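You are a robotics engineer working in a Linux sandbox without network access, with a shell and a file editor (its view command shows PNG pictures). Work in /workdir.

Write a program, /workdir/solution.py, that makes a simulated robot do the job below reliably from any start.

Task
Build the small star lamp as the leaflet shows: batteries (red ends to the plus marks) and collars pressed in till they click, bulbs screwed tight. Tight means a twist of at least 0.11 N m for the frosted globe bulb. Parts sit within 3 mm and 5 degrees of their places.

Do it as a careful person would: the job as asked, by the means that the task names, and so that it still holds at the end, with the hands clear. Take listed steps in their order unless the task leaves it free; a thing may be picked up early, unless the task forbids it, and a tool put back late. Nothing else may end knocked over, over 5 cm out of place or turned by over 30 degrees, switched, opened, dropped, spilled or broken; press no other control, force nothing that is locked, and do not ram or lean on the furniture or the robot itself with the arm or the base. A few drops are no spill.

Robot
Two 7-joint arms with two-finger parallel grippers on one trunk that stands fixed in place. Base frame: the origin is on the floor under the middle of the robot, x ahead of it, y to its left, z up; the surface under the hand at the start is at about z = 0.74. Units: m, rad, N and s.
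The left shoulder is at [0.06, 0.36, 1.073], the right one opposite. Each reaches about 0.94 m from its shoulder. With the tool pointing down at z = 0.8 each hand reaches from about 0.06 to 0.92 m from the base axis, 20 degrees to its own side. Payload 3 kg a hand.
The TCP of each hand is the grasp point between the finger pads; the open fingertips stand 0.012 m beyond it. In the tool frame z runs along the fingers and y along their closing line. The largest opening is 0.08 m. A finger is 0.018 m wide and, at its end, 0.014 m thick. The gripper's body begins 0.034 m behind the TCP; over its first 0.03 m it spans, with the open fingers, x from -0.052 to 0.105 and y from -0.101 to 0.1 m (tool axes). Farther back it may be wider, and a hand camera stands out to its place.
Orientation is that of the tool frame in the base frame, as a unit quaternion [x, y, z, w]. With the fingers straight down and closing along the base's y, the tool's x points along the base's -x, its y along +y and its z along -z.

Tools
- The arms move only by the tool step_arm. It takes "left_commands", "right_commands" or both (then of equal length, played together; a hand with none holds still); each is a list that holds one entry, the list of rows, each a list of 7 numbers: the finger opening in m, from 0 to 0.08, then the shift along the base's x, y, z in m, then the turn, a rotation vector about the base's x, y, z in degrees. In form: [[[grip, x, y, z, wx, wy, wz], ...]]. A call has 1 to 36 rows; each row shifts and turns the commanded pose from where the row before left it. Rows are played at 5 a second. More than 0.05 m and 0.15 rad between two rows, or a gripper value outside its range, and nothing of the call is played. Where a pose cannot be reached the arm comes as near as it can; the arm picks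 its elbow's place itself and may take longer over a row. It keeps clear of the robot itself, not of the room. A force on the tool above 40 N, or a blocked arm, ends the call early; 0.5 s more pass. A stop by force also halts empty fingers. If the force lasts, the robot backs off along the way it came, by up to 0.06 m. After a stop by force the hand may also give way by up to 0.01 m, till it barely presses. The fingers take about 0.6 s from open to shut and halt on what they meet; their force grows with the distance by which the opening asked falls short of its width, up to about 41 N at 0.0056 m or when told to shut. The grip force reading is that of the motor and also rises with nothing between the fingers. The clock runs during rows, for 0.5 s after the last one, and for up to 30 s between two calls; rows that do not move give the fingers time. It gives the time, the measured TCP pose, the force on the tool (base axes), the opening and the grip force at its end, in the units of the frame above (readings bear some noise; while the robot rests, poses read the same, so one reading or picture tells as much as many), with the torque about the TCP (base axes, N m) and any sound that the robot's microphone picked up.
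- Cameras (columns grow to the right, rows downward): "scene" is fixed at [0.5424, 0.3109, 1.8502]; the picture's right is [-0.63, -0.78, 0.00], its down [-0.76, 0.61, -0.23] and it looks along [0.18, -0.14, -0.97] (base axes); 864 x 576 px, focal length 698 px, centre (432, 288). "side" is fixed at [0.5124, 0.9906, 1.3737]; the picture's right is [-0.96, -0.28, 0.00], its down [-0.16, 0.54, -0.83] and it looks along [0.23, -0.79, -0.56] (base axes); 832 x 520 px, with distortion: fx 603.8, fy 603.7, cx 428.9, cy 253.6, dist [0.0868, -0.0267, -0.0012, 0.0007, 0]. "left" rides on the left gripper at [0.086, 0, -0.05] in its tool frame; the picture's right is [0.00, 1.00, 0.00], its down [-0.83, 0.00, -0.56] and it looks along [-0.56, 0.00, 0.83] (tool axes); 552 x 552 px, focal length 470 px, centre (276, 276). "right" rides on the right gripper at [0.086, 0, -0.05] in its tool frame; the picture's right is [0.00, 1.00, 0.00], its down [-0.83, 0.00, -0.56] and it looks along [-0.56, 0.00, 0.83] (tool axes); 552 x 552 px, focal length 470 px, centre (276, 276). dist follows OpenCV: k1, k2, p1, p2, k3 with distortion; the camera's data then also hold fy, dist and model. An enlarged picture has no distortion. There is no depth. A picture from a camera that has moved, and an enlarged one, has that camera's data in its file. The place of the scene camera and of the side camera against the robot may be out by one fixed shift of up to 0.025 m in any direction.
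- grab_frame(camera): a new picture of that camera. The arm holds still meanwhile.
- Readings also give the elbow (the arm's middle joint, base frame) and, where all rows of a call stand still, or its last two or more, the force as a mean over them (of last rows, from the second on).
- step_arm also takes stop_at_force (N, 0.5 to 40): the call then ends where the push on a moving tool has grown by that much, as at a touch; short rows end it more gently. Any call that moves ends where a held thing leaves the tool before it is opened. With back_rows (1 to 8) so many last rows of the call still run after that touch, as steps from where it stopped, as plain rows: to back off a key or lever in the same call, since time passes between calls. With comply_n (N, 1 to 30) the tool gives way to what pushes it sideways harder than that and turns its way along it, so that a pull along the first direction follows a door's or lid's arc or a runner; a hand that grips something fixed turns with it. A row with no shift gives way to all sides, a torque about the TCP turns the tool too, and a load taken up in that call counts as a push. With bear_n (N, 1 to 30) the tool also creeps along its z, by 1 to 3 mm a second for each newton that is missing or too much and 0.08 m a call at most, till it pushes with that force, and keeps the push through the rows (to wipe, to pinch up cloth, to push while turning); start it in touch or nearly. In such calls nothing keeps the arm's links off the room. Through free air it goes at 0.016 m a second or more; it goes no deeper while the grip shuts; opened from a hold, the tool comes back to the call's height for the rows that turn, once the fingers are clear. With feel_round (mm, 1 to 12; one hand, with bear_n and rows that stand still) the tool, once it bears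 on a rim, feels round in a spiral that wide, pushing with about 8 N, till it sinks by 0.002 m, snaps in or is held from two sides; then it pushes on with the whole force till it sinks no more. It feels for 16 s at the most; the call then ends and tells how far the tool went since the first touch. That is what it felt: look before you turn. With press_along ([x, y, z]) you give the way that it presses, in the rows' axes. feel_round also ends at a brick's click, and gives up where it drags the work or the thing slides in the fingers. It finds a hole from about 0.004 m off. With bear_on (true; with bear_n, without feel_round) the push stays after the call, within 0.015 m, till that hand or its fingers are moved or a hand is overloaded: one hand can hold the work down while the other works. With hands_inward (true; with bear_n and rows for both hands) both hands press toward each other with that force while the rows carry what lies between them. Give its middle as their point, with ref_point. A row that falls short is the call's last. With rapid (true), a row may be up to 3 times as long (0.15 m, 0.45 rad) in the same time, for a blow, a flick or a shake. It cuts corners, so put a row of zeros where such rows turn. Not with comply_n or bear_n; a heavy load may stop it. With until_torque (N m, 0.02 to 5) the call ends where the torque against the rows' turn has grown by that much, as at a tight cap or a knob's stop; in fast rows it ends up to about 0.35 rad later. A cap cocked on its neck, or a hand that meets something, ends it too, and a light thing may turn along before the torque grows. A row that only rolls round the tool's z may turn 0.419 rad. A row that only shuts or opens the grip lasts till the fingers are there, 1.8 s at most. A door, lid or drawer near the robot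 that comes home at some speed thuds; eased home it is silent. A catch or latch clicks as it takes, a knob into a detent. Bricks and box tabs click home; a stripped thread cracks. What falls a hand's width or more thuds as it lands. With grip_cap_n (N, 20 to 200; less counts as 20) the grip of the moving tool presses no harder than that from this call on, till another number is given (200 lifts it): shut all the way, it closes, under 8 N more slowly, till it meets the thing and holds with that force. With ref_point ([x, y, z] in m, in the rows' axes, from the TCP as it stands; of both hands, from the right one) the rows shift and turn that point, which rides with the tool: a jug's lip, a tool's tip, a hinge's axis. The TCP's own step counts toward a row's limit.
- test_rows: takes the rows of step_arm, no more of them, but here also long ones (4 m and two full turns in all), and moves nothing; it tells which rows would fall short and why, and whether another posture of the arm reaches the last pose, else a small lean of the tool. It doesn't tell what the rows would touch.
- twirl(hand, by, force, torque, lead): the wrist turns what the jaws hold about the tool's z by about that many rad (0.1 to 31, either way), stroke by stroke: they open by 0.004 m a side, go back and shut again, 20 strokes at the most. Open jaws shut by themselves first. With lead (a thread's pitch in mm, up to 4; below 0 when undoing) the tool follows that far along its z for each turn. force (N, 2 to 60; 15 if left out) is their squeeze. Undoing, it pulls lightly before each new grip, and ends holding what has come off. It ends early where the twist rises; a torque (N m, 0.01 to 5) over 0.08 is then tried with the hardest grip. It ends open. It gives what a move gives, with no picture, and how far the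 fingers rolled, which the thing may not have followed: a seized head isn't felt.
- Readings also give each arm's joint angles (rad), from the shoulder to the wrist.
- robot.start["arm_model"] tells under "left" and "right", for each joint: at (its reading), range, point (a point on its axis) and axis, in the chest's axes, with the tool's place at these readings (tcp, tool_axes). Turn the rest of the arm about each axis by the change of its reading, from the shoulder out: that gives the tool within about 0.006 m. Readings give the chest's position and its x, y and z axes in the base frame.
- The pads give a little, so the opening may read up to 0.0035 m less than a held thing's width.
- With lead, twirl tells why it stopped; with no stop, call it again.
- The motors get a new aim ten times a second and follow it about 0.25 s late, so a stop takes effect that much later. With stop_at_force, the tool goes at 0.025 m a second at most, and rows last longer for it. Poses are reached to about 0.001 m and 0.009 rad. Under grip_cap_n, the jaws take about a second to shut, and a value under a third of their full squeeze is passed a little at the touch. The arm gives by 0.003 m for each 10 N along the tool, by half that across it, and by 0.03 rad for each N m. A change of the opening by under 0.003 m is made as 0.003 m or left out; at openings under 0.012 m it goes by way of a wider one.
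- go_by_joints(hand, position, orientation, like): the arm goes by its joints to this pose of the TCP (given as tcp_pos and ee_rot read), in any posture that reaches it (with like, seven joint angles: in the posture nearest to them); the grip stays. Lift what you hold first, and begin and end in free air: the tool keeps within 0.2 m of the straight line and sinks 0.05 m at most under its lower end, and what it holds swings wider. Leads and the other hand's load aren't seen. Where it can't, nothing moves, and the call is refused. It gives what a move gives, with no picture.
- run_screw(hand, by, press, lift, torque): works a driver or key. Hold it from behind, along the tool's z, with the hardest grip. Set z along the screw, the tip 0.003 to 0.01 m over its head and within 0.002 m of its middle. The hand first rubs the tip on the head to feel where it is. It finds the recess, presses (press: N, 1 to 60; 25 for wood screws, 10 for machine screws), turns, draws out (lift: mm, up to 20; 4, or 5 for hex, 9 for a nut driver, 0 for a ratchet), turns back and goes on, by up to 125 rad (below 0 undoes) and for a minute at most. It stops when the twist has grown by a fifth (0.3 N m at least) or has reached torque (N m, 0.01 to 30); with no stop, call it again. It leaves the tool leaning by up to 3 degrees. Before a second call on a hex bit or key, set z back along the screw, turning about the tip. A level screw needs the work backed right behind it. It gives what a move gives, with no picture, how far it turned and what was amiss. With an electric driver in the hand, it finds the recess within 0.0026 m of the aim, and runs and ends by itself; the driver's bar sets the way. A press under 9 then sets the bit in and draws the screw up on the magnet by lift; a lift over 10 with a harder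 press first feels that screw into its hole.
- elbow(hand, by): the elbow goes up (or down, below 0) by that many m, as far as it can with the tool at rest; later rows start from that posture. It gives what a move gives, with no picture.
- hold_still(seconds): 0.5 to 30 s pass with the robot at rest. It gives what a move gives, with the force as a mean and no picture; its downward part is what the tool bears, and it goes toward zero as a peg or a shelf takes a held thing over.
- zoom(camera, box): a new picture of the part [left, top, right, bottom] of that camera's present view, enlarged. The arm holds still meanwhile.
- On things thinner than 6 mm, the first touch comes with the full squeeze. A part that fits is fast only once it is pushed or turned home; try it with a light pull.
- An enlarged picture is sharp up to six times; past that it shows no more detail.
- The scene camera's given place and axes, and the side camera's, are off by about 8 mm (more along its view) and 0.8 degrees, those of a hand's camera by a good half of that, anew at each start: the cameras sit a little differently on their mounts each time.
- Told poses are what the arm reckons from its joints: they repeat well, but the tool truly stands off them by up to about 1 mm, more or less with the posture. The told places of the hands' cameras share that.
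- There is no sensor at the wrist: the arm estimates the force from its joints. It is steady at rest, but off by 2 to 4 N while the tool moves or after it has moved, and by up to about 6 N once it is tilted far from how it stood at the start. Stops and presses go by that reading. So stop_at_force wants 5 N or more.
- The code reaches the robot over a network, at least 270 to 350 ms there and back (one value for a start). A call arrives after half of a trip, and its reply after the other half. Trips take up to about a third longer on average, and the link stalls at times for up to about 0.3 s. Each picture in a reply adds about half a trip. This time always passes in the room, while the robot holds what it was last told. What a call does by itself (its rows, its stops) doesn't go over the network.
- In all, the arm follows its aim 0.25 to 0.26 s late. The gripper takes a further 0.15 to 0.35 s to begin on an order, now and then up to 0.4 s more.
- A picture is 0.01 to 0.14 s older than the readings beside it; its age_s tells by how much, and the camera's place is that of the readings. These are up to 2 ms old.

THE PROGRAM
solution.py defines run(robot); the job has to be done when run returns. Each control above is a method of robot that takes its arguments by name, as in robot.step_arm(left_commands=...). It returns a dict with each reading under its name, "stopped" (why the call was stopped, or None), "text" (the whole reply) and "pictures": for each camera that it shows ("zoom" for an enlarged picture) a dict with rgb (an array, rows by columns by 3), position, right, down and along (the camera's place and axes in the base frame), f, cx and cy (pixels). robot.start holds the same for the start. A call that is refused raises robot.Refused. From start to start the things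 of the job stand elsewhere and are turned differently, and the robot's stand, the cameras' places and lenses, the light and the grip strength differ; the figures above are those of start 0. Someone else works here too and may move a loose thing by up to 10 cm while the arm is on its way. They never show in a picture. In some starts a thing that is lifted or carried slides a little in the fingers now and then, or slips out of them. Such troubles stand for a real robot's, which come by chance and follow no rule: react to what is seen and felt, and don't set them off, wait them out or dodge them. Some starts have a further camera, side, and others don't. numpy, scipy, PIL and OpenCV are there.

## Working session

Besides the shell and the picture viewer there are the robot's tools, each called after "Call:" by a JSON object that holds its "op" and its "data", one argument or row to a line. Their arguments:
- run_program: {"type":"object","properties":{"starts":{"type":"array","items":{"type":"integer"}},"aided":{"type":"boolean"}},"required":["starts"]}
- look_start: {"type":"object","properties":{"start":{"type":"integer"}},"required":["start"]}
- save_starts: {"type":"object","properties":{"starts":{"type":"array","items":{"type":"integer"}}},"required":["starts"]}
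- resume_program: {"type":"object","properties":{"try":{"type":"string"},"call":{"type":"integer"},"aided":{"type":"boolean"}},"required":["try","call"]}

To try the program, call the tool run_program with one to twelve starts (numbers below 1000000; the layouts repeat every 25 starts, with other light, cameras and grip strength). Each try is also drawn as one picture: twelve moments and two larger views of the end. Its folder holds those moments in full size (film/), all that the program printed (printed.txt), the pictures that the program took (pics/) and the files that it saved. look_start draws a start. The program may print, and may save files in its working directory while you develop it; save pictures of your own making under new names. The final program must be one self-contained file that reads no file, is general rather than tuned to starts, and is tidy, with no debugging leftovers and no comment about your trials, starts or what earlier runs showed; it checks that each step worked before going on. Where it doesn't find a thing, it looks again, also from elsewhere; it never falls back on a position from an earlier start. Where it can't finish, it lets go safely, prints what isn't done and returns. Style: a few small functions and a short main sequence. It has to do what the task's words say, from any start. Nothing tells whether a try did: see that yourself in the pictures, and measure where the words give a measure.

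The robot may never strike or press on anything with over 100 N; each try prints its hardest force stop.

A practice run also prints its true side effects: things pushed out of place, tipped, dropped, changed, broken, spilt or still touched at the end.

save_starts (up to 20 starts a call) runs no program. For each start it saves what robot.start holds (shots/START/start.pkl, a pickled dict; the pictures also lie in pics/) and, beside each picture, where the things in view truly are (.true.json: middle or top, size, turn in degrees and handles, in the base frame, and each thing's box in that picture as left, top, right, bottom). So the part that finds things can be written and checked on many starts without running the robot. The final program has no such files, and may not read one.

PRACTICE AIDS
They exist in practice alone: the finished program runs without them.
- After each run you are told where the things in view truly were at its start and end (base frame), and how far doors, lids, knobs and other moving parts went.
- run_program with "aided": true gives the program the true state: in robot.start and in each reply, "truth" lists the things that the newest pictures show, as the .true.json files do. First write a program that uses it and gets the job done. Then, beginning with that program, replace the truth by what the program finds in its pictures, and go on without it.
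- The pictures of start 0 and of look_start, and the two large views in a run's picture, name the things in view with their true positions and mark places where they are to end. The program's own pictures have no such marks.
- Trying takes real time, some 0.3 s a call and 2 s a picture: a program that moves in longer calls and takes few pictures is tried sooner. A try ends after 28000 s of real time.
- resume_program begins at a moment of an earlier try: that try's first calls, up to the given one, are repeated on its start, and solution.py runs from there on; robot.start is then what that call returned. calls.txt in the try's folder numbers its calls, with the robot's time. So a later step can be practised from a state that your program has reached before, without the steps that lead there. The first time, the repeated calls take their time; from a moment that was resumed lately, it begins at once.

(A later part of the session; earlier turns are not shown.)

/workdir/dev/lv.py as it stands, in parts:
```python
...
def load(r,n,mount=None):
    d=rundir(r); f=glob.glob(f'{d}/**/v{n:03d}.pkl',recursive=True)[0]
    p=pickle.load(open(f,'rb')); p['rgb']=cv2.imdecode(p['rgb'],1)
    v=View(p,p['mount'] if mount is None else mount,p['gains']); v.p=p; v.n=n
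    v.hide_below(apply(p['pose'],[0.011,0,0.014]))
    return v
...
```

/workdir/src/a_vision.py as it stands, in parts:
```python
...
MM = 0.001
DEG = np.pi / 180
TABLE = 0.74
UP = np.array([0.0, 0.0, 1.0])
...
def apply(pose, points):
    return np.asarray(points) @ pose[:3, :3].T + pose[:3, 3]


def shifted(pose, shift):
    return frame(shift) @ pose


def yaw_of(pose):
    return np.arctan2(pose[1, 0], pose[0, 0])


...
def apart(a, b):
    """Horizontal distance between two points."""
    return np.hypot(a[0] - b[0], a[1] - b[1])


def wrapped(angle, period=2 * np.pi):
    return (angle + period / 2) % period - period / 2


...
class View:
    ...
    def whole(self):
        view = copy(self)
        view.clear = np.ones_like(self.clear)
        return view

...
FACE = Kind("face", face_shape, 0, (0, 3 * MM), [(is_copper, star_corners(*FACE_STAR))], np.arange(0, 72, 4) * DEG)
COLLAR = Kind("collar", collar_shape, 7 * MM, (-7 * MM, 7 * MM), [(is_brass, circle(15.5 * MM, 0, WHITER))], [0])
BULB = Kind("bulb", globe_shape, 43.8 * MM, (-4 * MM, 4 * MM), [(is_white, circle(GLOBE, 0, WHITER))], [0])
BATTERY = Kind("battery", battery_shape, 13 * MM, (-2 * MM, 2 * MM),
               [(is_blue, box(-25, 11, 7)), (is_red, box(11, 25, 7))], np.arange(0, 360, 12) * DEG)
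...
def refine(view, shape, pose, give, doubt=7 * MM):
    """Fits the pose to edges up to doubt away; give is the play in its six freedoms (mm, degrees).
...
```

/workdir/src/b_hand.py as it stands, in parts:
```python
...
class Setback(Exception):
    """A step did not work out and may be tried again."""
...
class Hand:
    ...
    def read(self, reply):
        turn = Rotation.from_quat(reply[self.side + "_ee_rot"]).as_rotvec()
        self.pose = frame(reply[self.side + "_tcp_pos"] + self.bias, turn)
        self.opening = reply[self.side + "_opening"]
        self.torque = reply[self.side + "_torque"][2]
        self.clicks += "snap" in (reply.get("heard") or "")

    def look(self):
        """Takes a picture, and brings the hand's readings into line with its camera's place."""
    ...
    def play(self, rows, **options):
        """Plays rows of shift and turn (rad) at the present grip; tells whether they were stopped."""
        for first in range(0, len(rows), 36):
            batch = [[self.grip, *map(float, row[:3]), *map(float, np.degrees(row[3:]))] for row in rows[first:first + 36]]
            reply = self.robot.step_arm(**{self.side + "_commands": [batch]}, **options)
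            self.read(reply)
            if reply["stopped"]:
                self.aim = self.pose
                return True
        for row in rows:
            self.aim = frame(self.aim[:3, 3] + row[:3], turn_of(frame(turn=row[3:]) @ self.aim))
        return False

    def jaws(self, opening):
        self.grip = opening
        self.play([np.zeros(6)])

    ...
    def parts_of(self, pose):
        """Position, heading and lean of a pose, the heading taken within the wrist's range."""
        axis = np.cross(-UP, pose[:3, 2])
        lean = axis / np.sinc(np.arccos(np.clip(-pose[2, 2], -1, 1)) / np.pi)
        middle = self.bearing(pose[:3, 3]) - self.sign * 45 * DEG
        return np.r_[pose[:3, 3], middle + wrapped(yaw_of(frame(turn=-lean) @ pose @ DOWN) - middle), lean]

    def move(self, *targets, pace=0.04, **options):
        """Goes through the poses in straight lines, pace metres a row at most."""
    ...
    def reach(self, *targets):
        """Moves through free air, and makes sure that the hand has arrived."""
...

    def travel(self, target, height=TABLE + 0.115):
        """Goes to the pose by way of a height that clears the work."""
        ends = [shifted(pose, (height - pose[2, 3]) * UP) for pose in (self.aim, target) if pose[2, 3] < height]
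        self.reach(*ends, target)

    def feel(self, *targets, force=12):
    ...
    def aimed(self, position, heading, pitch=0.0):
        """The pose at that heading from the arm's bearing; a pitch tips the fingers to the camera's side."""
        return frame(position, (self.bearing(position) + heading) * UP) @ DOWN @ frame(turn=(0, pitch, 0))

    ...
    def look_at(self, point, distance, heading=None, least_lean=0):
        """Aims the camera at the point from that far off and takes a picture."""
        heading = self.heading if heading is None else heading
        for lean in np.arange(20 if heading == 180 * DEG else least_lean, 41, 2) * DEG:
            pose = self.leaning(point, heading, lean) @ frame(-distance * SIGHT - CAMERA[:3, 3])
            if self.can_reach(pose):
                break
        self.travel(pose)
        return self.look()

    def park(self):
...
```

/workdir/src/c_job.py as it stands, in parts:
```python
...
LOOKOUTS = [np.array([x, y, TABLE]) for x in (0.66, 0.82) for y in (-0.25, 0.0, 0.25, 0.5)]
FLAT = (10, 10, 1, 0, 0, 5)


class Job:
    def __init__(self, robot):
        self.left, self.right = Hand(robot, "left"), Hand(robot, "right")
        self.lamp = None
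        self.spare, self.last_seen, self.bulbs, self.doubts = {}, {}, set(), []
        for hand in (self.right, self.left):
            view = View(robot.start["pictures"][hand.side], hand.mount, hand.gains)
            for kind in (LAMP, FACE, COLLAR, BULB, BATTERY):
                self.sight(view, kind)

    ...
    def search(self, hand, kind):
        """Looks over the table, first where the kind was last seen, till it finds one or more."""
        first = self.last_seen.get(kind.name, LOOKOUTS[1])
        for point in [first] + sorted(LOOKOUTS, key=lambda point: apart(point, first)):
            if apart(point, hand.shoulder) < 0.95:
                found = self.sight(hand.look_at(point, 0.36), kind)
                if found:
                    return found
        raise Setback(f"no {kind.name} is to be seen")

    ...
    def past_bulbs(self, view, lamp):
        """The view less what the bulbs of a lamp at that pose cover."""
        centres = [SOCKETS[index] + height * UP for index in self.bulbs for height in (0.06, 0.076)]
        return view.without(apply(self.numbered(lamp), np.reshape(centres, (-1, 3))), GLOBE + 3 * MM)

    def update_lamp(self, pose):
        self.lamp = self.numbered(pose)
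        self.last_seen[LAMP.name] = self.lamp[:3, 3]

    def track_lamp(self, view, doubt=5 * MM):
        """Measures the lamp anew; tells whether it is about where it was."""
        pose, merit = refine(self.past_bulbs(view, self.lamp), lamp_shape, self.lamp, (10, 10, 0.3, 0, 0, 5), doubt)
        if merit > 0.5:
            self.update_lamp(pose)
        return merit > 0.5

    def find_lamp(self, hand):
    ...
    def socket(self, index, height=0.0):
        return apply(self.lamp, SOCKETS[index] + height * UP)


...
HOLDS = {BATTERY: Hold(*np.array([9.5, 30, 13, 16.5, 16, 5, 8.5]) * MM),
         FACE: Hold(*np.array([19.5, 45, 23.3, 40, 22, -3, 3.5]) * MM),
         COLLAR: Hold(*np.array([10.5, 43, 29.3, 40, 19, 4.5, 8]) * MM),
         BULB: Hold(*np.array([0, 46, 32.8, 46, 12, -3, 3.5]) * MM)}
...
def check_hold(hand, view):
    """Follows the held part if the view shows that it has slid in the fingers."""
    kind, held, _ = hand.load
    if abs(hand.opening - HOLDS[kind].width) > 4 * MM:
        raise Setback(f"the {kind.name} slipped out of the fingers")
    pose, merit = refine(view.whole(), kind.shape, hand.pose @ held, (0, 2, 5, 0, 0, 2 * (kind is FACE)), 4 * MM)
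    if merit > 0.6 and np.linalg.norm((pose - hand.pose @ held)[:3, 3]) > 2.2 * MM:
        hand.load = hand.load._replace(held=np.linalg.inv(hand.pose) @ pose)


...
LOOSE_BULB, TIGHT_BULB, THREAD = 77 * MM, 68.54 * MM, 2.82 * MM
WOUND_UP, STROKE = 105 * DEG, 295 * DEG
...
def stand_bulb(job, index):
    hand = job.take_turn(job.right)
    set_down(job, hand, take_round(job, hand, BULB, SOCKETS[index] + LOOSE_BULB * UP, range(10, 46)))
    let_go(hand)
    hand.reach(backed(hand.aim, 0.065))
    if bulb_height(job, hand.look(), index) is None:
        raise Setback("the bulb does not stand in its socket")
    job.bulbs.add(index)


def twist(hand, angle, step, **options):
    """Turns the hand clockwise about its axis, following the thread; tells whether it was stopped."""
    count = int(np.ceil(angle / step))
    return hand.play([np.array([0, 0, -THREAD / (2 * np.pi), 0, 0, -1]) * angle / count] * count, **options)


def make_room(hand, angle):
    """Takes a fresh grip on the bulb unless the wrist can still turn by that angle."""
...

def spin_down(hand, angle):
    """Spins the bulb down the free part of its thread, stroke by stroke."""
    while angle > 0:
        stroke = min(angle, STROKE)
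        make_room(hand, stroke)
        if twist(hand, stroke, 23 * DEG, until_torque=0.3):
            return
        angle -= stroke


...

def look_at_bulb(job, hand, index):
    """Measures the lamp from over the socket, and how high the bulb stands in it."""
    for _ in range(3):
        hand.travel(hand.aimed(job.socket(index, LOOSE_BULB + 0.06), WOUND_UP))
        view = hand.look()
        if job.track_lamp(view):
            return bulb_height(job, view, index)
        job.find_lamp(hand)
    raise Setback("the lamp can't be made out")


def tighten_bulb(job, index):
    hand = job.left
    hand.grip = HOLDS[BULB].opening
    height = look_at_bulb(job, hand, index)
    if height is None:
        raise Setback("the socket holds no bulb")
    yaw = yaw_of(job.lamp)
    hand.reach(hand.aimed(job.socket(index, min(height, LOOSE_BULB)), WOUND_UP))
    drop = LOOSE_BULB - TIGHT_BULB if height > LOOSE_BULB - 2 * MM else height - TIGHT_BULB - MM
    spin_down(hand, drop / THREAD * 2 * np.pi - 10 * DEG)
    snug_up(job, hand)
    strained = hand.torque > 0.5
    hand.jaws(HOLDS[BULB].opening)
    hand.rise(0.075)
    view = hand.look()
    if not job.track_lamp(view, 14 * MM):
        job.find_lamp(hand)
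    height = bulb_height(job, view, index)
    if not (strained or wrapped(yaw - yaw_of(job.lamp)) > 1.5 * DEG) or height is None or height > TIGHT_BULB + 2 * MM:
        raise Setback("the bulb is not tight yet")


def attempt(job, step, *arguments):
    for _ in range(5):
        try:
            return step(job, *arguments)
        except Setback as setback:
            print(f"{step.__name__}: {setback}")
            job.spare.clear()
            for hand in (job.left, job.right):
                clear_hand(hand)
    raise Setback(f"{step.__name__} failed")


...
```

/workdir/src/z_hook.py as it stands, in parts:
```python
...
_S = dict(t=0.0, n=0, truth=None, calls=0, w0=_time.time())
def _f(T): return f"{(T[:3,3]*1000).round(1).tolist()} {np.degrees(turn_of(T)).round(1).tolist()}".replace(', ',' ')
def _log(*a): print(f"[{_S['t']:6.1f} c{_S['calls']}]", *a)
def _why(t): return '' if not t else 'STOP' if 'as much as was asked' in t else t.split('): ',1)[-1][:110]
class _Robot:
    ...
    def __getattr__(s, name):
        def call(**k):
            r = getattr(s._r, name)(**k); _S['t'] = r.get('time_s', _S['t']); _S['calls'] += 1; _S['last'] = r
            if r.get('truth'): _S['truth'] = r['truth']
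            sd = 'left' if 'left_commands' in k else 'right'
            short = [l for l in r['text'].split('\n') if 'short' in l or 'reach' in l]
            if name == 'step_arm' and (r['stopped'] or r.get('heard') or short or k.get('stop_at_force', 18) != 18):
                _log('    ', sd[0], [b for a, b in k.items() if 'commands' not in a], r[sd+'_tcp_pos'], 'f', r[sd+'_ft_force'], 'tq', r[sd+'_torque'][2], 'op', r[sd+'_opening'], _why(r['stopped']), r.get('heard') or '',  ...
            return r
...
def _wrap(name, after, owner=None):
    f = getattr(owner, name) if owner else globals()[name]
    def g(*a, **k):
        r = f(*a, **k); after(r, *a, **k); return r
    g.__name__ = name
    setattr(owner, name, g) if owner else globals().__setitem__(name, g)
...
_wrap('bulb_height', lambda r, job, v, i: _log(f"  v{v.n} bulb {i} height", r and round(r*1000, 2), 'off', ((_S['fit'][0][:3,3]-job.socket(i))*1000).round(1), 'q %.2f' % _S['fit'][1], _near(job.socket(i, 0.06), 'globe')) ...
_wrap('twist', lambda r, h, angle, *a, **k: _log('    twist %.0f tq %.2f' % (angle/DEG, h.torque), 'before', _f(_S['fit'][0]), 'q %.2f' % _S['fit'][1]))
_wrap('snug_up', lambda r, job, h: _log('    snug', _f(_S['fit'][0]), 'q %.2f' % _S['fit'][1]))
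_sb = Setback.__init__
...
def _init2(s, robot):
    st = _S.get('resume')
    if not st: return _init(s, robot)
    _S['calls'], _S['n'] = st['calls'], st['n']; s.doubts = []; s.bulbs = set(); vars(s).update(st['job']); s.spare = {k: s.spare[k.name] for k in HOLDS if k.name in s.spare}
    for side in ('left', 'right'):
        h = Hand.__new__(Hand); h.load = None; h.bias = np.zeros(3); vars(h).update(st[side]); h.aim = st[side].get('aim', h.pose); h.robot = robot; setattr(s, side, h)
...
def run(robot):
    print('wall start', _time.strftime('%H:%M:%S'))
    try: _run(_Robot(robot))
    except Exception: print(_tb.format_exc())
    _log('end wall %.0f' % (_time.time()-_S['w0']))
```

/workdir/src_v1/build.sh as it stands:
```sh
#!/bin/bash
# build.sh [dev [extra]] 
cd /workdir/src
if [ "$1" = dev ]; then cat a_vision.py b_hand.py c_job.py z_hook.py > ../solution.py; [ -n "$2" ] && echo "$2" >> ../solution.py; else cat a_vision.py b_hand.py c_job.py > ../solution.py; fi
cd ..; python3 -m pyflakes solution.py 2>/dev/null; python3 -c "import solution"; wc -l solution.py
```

View /workdir/view/v.png

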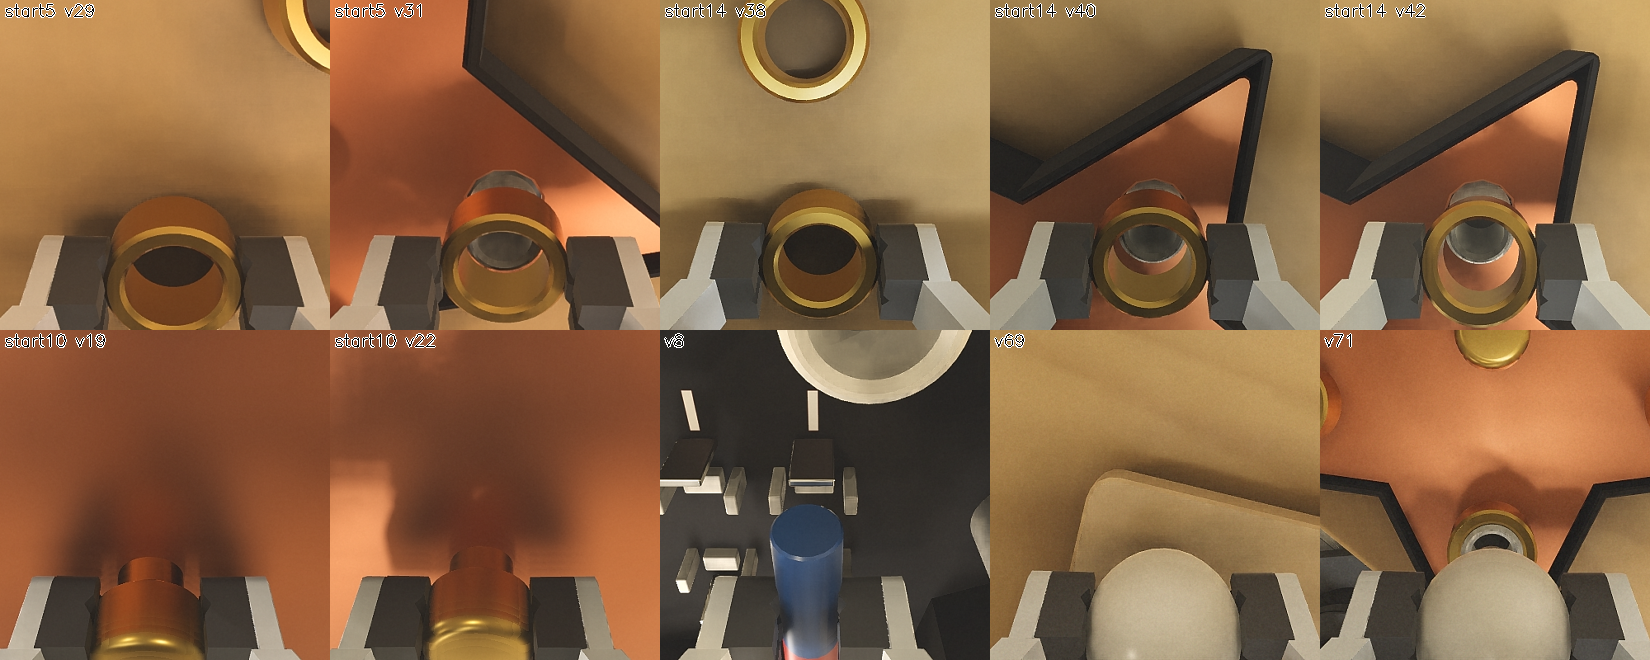

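```bash
cd /workdir/runs; grep -B9 -A3 'set down off \[3.7' 025_start8/printed.txt | cut -c1-200
```

```text
[ 210.8 c132] == fit_collar [0] wall 516
[ 218.1 c135]   v40 lamp [707.9 132.2 740.0] [0.0 0.0 0.7] q 0.99
[ 237.1 c145]   v41 sight collar [[757.7, -225.1, 747.0]]
[ 237.1 c145]   v41 close [757.7 -225.1 747.0] [0.0 0.0 0.0] q 0.70 truth [0.758, -0.225, 0.747] yaw -88.0 tilt 0
[ 243.1 c149]   v42 grasp held [-3.4 0.0 9.6] [0.1 158.0 0.4] bias [ 1.2 -0.6  0.1] op 0.0295 true-est [-0.3, -0.4, -0.0] yaw 80 tilt 0
[ 246.8 c151]   v43 hold change [0.0 -0.2 0.7] [-0.0 0.0 0.0] op 0.0292 q 0.70  true-est [-0.7, -0.9, 0.2] yaw 76 tilt 0
[ 246.8 c151]   v43 lamp [659.5 140.1 740.6] [0.0 0.0 4.6] q 0.89
[ 248.6 c153]   v44 hold change [0.0 0.0 0.9] [-0.0 -0.0 -0.0] op 0.0292 q 0.61  true-est [-0.6, -0.7, -0.6] yaw 76 tilt 0
[ 251.1 c154]      r [12] [0.7326, 0.1469, 0.8006] f [-1.2, 0.4, -1.7] tq -0.06 op 0.0292 STOP  
[ 269.1 c155]   set down off [3.7 -2.1 1.5] [0.6 0.5 -0.2]
[ 277.1 c160]      r [30] [0.7293, 0.1462, 0.7991] f [-2.0, 0.7, 0.5] tq -0.04 op 0.0245 STOP snap 
[ 278.6 c161] == fit_collar [1] wall 771
[ 281.8 c163]   v45 sight collar [[695.0, -248.2, 747.0]]
```

```bash
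cd /workdir/dev; cat > holds.py <<'E'
from lv import *
import re,sys
KINDS={k.name:k for k in (FACE,COLLAR,BULB,BATTERY)}
W=dict(face='face', collar='collar', bulb='globe', battery='blue b')
def cases(pat,kind):
    for d in sorted(glob.glob('/workdir/runs/'+pat)):
        g=None
        for l in open(d+'/printed.txt' if not os.path.exists(d+'/log.txt') else d+'/log.txt'):
            m=re.search(r'v(\d+) (grasp held|hold change).*true-est \[(.*?)\]',l)
            if not m: continue
            if m[2]=='grasp held': g=(int(m[1]),np.array(eval(m[3]))); held=None; continue
            v=load(d,int(m[1]))
            if v.p['load'] is None or v.p['load'][0]!=kind: continue
            if held is None: held=v.p['load'][1]
            T=[t for t in v.p['truth'] if W[kind] in t['name']]; p=v.p['pose']@held
            t=min(T,key=lambda t:np.linalg.norm(np.array(t['centre'])-p[:3,3]))
            yield d,g[0],v,held,apply(np.linalg.inv(p),t['centre'])*1000-g[1],t.get('tilt')
if __name__=='__main__':
    for kind in ('collar','bulb','battery','face'):
        R=[]
        for d,g,v,held,true,tilt in cases('025_*',kind):
            K=KINDS[kind]; p=v.p['pose']@held
            pose,q=refine(v.whole(),K.shape,p,(0,2,5,0,0,2*(K is FACE)),4*MM)
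            e=(np.linalg.inv(p)@pose)[:3,3]*1000
            R.append((os.path.basename(d),v.n,e,q,true,tilt))
        E=np.array([r[2] for r in R]); Q=np.array([r[3] for r in R]); med=np.median(E,0)
        print(kind,len(R),'median',med.round(2),'mad',np.median(abs(E-med),0).round(2),'q',np.percentile(Q,[0,10,50,90]).round(2))
        for r in R:
            if abs(r[2]-med).max()>1.3 or abs(r[4]).max()>2: print('   ',r[0],r[1],r[2].round(1),'q %.2f'%r[3],'true',r[4].round(1),r[5])
E
python3 holds.py
```

```text
collar 112 median [ 0.   -0.12  1.04] mad [0.   0.12 0.28] q [0.31 0.53 0.66 0.73]
    025_start14 41 [-0.   0.6  3.5] q 0.33 true [1.9 0.6 1.3] 17
    025_start14 42 [0.  0.5 3.5] q 0.34 true [1.2 0.2 1.2] 17
    025_start5 30 [ 0.   0.1 -4.3] q 0.51 true [ 1.4  0.4 -6.7] 2
    025_start5 31 [ 0.  -0.  -4.3] q 0.56 true [ 1.1  0.1 -7. ] 2
    025_start6 41 [-0.  -0.2 -2.1] q 0.36 true [-0.4  0.8 -0.4] 0
    025_start6 45 [ 0.   1.6 -1. ] q 0.31 true [-0.2  0.7 -0.2] 0
    025_start8 49 [ 0.  -0.2  2.4] q 0.53 true [-0.2  0.   0.2] 0
bulb 110 median [ 0.   -0.08  0.45] mad [0.   0.12 0.26] q [0.25 0.57 0.72 0.82]
    025_start11 49 [0.  0.1 2.1] q 0.67 true [-0.4  0.3 -0.1] 2
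    025_start11 50 [-0.   0.1  2. ] q 0.67 true [-0.4  1.   0.3] 3
    025_start13 70 [ 0.   0.  -1.2] q 0.59 true [-0.3  0.5 -0.2] 0
    025_start13 71 [ 0.  -0.  -1.9] q 0.49 true [-0.8 -0.   0.2] 0
    025_start14 50 [ 0.  -0.2  2. ] q 0.67 true [ 0.3 -0.1 -0.1] 1
    025_start14 51 [-0.  -0.1  1.9] q 0.55 true [ 0.7 -0.4  0.2] 1
    025_start14 60 [ 0.   0.1 -1.5] q 0.30 true [ 1.1  0.6 -0.2] 0
    025_start15 61 [ 0.  -0.2  2.4] q 0.50 true [-0.5  0.5 -0.2] 0
battery 48 median [ 0.   -0.12  1.6 ] mad [0.   0.13 0.17] q [0.38 0.45 0.51 0.57]
    025_start13 11 [ 0.  -0.1 -0.4] q 0.53 true [-0.4 -0.2 -2.1] 11
    025_start13 12 [ 0.  -0.1 -0.4] q 0.47 true [-0.5  0.  -1.8] 11
    025_start8 7 [-0.  -0.2  0.2] q 0.47 true [ 0.7  0.2 -1.5] 11
face 22 median [0.   0.06 0.84] mad [0.   0.16 0.2 ] q [0.34 0.4  0.47 0.56]
    025_start10 20 [ 0.  -0.2 -2.2] q 0.56 true [-0.   0.4 -3.8] 0
    025_start10 22 [ 0.   0.3 -2.4] q 0.62 true [-0.7  0.1 -2.9] 1
```

```bash
cd /workdir/runs; python3 - <<'E'
import re,glob,numpy as np
R=[];free=[]
for d in sorted(glob.glob('025_start*')):
    seq=[]
    for l in open(d+'/printed.txt'):
        m=re.search(r'twist 8 tq (\S+) before \[.*?\] \[(.*?)\] q (\S+)',l)
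        if m: seq.append((float(m[1]),float(m[2].split()[2])))
        m=re.search(r'snug \[.*?\] \[(.*?)\] q (\S+)',l)
        if m:
            y=[s[1] for s in seq]+[float(m[1].split()[2])]
            turn=y[0]-np.array(y[1:]); tq=[s[0] for s in seq]
            if len(seq)<20: R.append((tq[-1],round(turn[-1],1),round(turn[-2],1) if len(seq)>1 else None))
            if len(seq)>6: free+= [(a,b) for a,b in list(zip(tq,turn))[:-4]]
            seq=[]
print(sorted(R,key=lambda r:r[1]))
f=np.array(free); print(len(f),f[:,0].mean(),f[:,0].std(),f[:,0].max(),'turn',f[:,1].std(),f[:,1].min(),f[:,1].max())
E
```

```text
[(0.6, np.float64(-10.7), np.float64(0.1)), (0.56, np.float64(0.0), None), (0.73, np.float64(0.0), np.float64(-0.1)), (0.61, np.float64(0.0), np.float64(0.0)), (0.66, np.float64(0.0), np.float64(0.0)), (0.59, np.float64(0.0), np.float64(0.0)), (0.52, np.float64(0.0), np.float64(0.0)), (0.61, np.float64(0.0), np.float64(-0.1)), (0.64, np.float64(0.0), np.float64(0.0)), (0.62, np.float64(0.1), np.float64(0.0)), (0.81, np.float64(0.1), np.float64(0.1)), (0.69, np.float64(0.2), np.float64(0.1)), (1.09, np.float64(0.4), np.float64(0.0)), (0.77, np.float64(0.5), np.float64(0.0)), (0.93, np.float64(1.2), np.float64(0.1)), (0.67, np.float64(1.3), np.float64(0.0)), (0.65, np.float64(1.3), np.float64(0.0)), (0.76, np.float64(1.5), np.float64(0.0)), (0.72, np.float64(1.5), None), (0.65, np.float64(1.5), np.float64(0.0)), (0.62, np.float64(1.6), np.float64(0.0)), (0.57, np.float64(1.6), np.float64(0.0)), (0.9, np.float64(1.8), np.float64(0.0)), (0.58, np.float64(1.9), np.float64(0.0)), (0.58, np.float64(2.1), np.float64(0.0)), (0.74, np.float64(2.3), np.float64(0.0)), (0.72, np.float64(2.3), np.float64(0.0)), (0.83, np.float64(2.4), np.float64(0.0)), (0.64, np.float64(2.5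), np.float64(0.0)), (0.77, np.float64(2.5), np.float64(0.0)), (0.55, np.float64(2.7), np.float64(0.0)), (0.31, np.float64(2.7), np.float64(0.0)), (0.65, np.float64(2.7), np.float64(0.8)), (0.54, np.float64(2.8), np.float64(0.1)), (0.63, np.float64(2.8), np.float64(0.1)), (0.7, np.float64(3.1), np.float64(-0.1)), (0.79, np.float64(3.2), np.float64(0.0)), (0.14, np.float64(4.1), np.float64(0.1)), (0.51, np.float64(4.5), np.float64(0.0)), (0.39, np.float64(5.0), np.float64(0.0)), (0.5, np.float64(5.1), np.float64(0.0)), (0.63, np.float64(5.1), np.float64(0.0)), (0.62, np.float64(5.3), np.float64(0.0)), (0.51, np.float64(5.3), np.float64(0.0)), (0.28, np.float64(5.4), np.float64(0.0)), (0.6, np.float64(5.5), np.float64(-0.1)), (0.51, np.float64(5.5), np.float64(0.0)), (0.32, np.float64(5.7), np.float64(0.0)), (0.61, np.float64(5.8), np.float64(0.0)), (0.28, np.float64(6.0), np.float64(0.0)), (0.55, np.float64(6.5), np.float64(0.0)), (0.4, np.float64(6.5), np.float64(0.0)), (0.59, np.float64(6.5), None), (0.55, np.float64(6.7), np.float64(0.0)), (0.3, np.float64(7.4), np.float64(0.7)), (0.35, np.float64(7.9), np.float64(0.3)), (0.35, np.float64(8.7), np.float64(0.7))]
130 0.06830769230769232 0.1007215389197706 0.31 turn 0.06907675175582655 -0.10000000000000142 0.20000000000000018
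```

```bash
cd /workdir; cp -r src src_v2; python3 - <<'E'
import re
def sub(path, old, new, count=1):
    s=open(path).read(); assert s.count(old)>=1, old; open(path,'w').write(s.replace(old,new,count))
B='src/b_hand.py'; C='src/c_job.py'; Z='src/z_hook.py'
sub(B,'''            self.read(reply)
            if reply["stopped"]:
                self.aim = self.pose
                return True
''','''            self.read(reply)
            if self.load and self.opening < HOLDS[self.load.kind].width - 4 * MM:
                self.aim = self.pose
                raise Setback(f"the {self.load.kind.name} slipped out of the fingers")
            if reply["stopped"]:
                self.aim = self.pose
                return True
''')
sub(B,'''    def travel(self, target, height=TABLE + 0.115):
        """Goes to the pose by way of a height that clears the work."""
        ends = [shifted(pose, (height - pose[2, 3]) * UP) for pose in (self.aim, target) if pose[2, 3] < height]
        self.reach(*ends, target)
''','''    def route(self, target, height=TABLE + 0.115):
        """The way to the pose over a height that clears the work."""
        return [shifted(pose, (height - pose[2, 3]) * UP) for pose in (self.aim, target) if pose[2, 3] < height] + [target]

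    def travel(self, *goal):
        self.reach(*self.route(*goal))
''')
sub(B,'''        self.travel(pose)
        return self.look()
''','''        if self.move(*self.route(pose)):
            raise Setback(f"the {self.side} hand was stopped on its way")
        return self.look()
''')
sub(C,'''FLAT = (10, 10, 1, 0, 0, 5)
''','')
sub(C,'''        first = self.last_seen.get(kind.name, LOOKOUTS[1])
        for point in [first] + sorted(LOOKOUTS, key=lambda point: apart(point, first)):
''','''        first = self.last_seen.get(kind.name, np.array([0.74, hand.shoulder[1], TABLE]))
        for point in [first] + sorted(LOOKOUTS, key=lambda point: apart(point, first)):
''')
sub(C,'''        if merit > 0.5:
            self.update_lamp(pose)
        return merit > 0.5
''','''        found = merit > 0.5 and abs(pose[2, 3] - TABLE) < 5 * MM
        if found:
            self.update_lamp(pose)
        return found
''')
sub(C,'''    if abs(hand.opening - HOLDS[kind].width) > 4 * MM:
        raise Setback(f"the {kind.name} slipped out of the fingers")
    pose, merit = refine(view.whole(), kind.shape, hand.pose @ held, (0, 2, 5, 0, 0, 2 * (kind is FACE)), 4 * MM)
    if merit > 0.6 and np.linalg.norm((pose - hand.pose @ held)[:3, 3]) > 2.2 * MM:
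        hand.load = hand.load._replace(held=np.linalg.inv(hand.pose) @ pose)
''','''    expected = shifted(hand.pose @ held, MM * UP)
    pose, merit = refine(view.whole(), kind.shape, expected, (0, 2, 5, 0, 0, 2 * (kind is FACE)), 5 * MM)
    if merit > 0.42 and abs(pose - expected)[2, 3] > 2.2 * MM:
        hand.load = hand.load._replace(held=np.linalg.inv(hand.pose) @ shifted(pose, -MM * UP))
''')
s=open(C).read()
a=s.index('def spin_down'); b=s.index('def look_at_bulb')
s=s[:a]+'''def watched_lamp(job):
    """The lamp's pose as the watching right hand sees it, and how well it is made out."""
    view = job.past_bulbs(job.right.look(), job.lamp)
    return refine(view, lamp_shape, job.lamp, (15, 15, 0.3, 0, 0, 8), 14 * MM)


def lamp_dragged(job, before):
    """Tells whether the lamp has turned clockwise since that sighting, and keeps track of it."""
    pose, merit = watched_lamp(job)
    change = pose @ np.linalg.inv(before[0])
    if merit < 0.6 * before[1]:
        return True
    if yaw_of(change) < -DEG:
        job.update_lamp(change @ job.lamp)
    return yaw_of(change) < -DEG


def spin_down(job, hand, angle):
    """Spins the bulb down the free part of its thread, stroke by stroke."""
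    before = watched_lamp(job)
    while angle > 10 * DEG:
        stroke = min(angle, STROKE)
        make_room(hand, stroke)
        heading = hand.parts_of(hand.aim)[3]
        if twist(hand, stroke, 23 * DEG, until_torque=0.3) and lamp_dragged(job, before):
            return
        angle -= max(heading - hand.parts_of(hand.aim)[3], 10 * DEG)


def snug_up(job, hand):
    """Twists on in small steps till the twist passes 0.5 N m or drags the lamp round, which takes over 0.3."""
    make_room(hand, 60 * DEG)
    before = watched_lamp(job)
    for _ in range(30):
        make_room(hand, 8 * DEG)
        twist(hand, 8 * DEG, 4 * DEG)
        if lamp_dragged(job, before) or hand.torque > 0.5:
            return


'''+s[b:]
a=s.index('def tighten_bulb'); b=s.index('def attempt')
s=s[:a]+'''def tighten_bulb(job, index):
    hand = job.left
    hand.grip = HOLDS[BULB].opening
    height = look_at_bulb(job, hand, index)
    if height is None:
        raise Setback("the socket holds no bulb")
    yaw = yaw_of(job.lamp)
    hand.reach(hand.aimed(job.socket(index, min(height, LOOSE_BULB)), WOUND_UP))
    free = LOOSE_BULB - TIGHT_BULB if job.bulbs[index] == "loose" else height - TIGHT_BULB - 1.5 * MM
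    job.bulbs[index] = "turned"
    spin_down(job, hand, free / THREAD * 2 * np.pi - 10 * DEG)
    snug_up(job, hand)
    strained = hand.torque > 0.5
    hand.jaws(HOLDS[BULB].opening)
    height = look_at_bulb(job, hand, index)
    if not (strained or wrapped(yaw - yaw_of(job.lamp)) > 0.7 * DEG) or height is None or height > TIGHT_BULB + 2 * MM:
        raise Setback("the bulb is not tight yet")


'''+s[b:]
s=s.replace("job.bulbs.add(index)",'job.bulbs[index] = "loose"').replace("{}, {}, set(), []","{}, {}, {}, []")
open(C,'w').write(s)
sub(Z,'''def _log(*a): print(f"[{_S['t']:6.1f} c{_S['calls']}]", *a)''','''def _log(*a):
    with open('log.txt', 'a') as f: print(f"[{_S['t']:6.1f} c{_S['calls']}]", *a, file=f)''')
sub(Z,"s.bulbs = set()","s.bulbs = {}")
sub(Z,"k.get('stop_at_force', 18) != 18):","k.get('stop_at_force', 18) != 18 or 'feel_round' in k):")
sub(Z,"    print('wall start', _time.strftime('%H:%M:%S'))\n","")
sub(Z,"""_wrap('twist', lambda r, h, angle, *a, **k: _log('    twist %.0f tq %.2f' % (angle/DEG, h.torque), 'before', _f(_S['fit'][0]), 'q %.2f' % _S['fit'][1]))
_wrap('snug_up', lambda r, job, h: _log('    snug', _f(_S['fit'][0]), 'q %.2f' % _S['fit'][1]))""","""_wrap('twist', lambda r, h, angle, *a, **k: _log('    twist %.0f tq %.2f' % (angle/DEG, h.torque)))
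_wrap('lamp_dragged', lambda r, job, b: _log('    dragged', r, '%.1f' % (wrapped(yaw_of(_S['fit'][0]) - yaw_of(b[0]))/DEG), 'q %.2f' % _S['fit'][1]))""")
E
src/build.sh dev "_S['maxfail']=8"
```

```text
1134 solution.py
```

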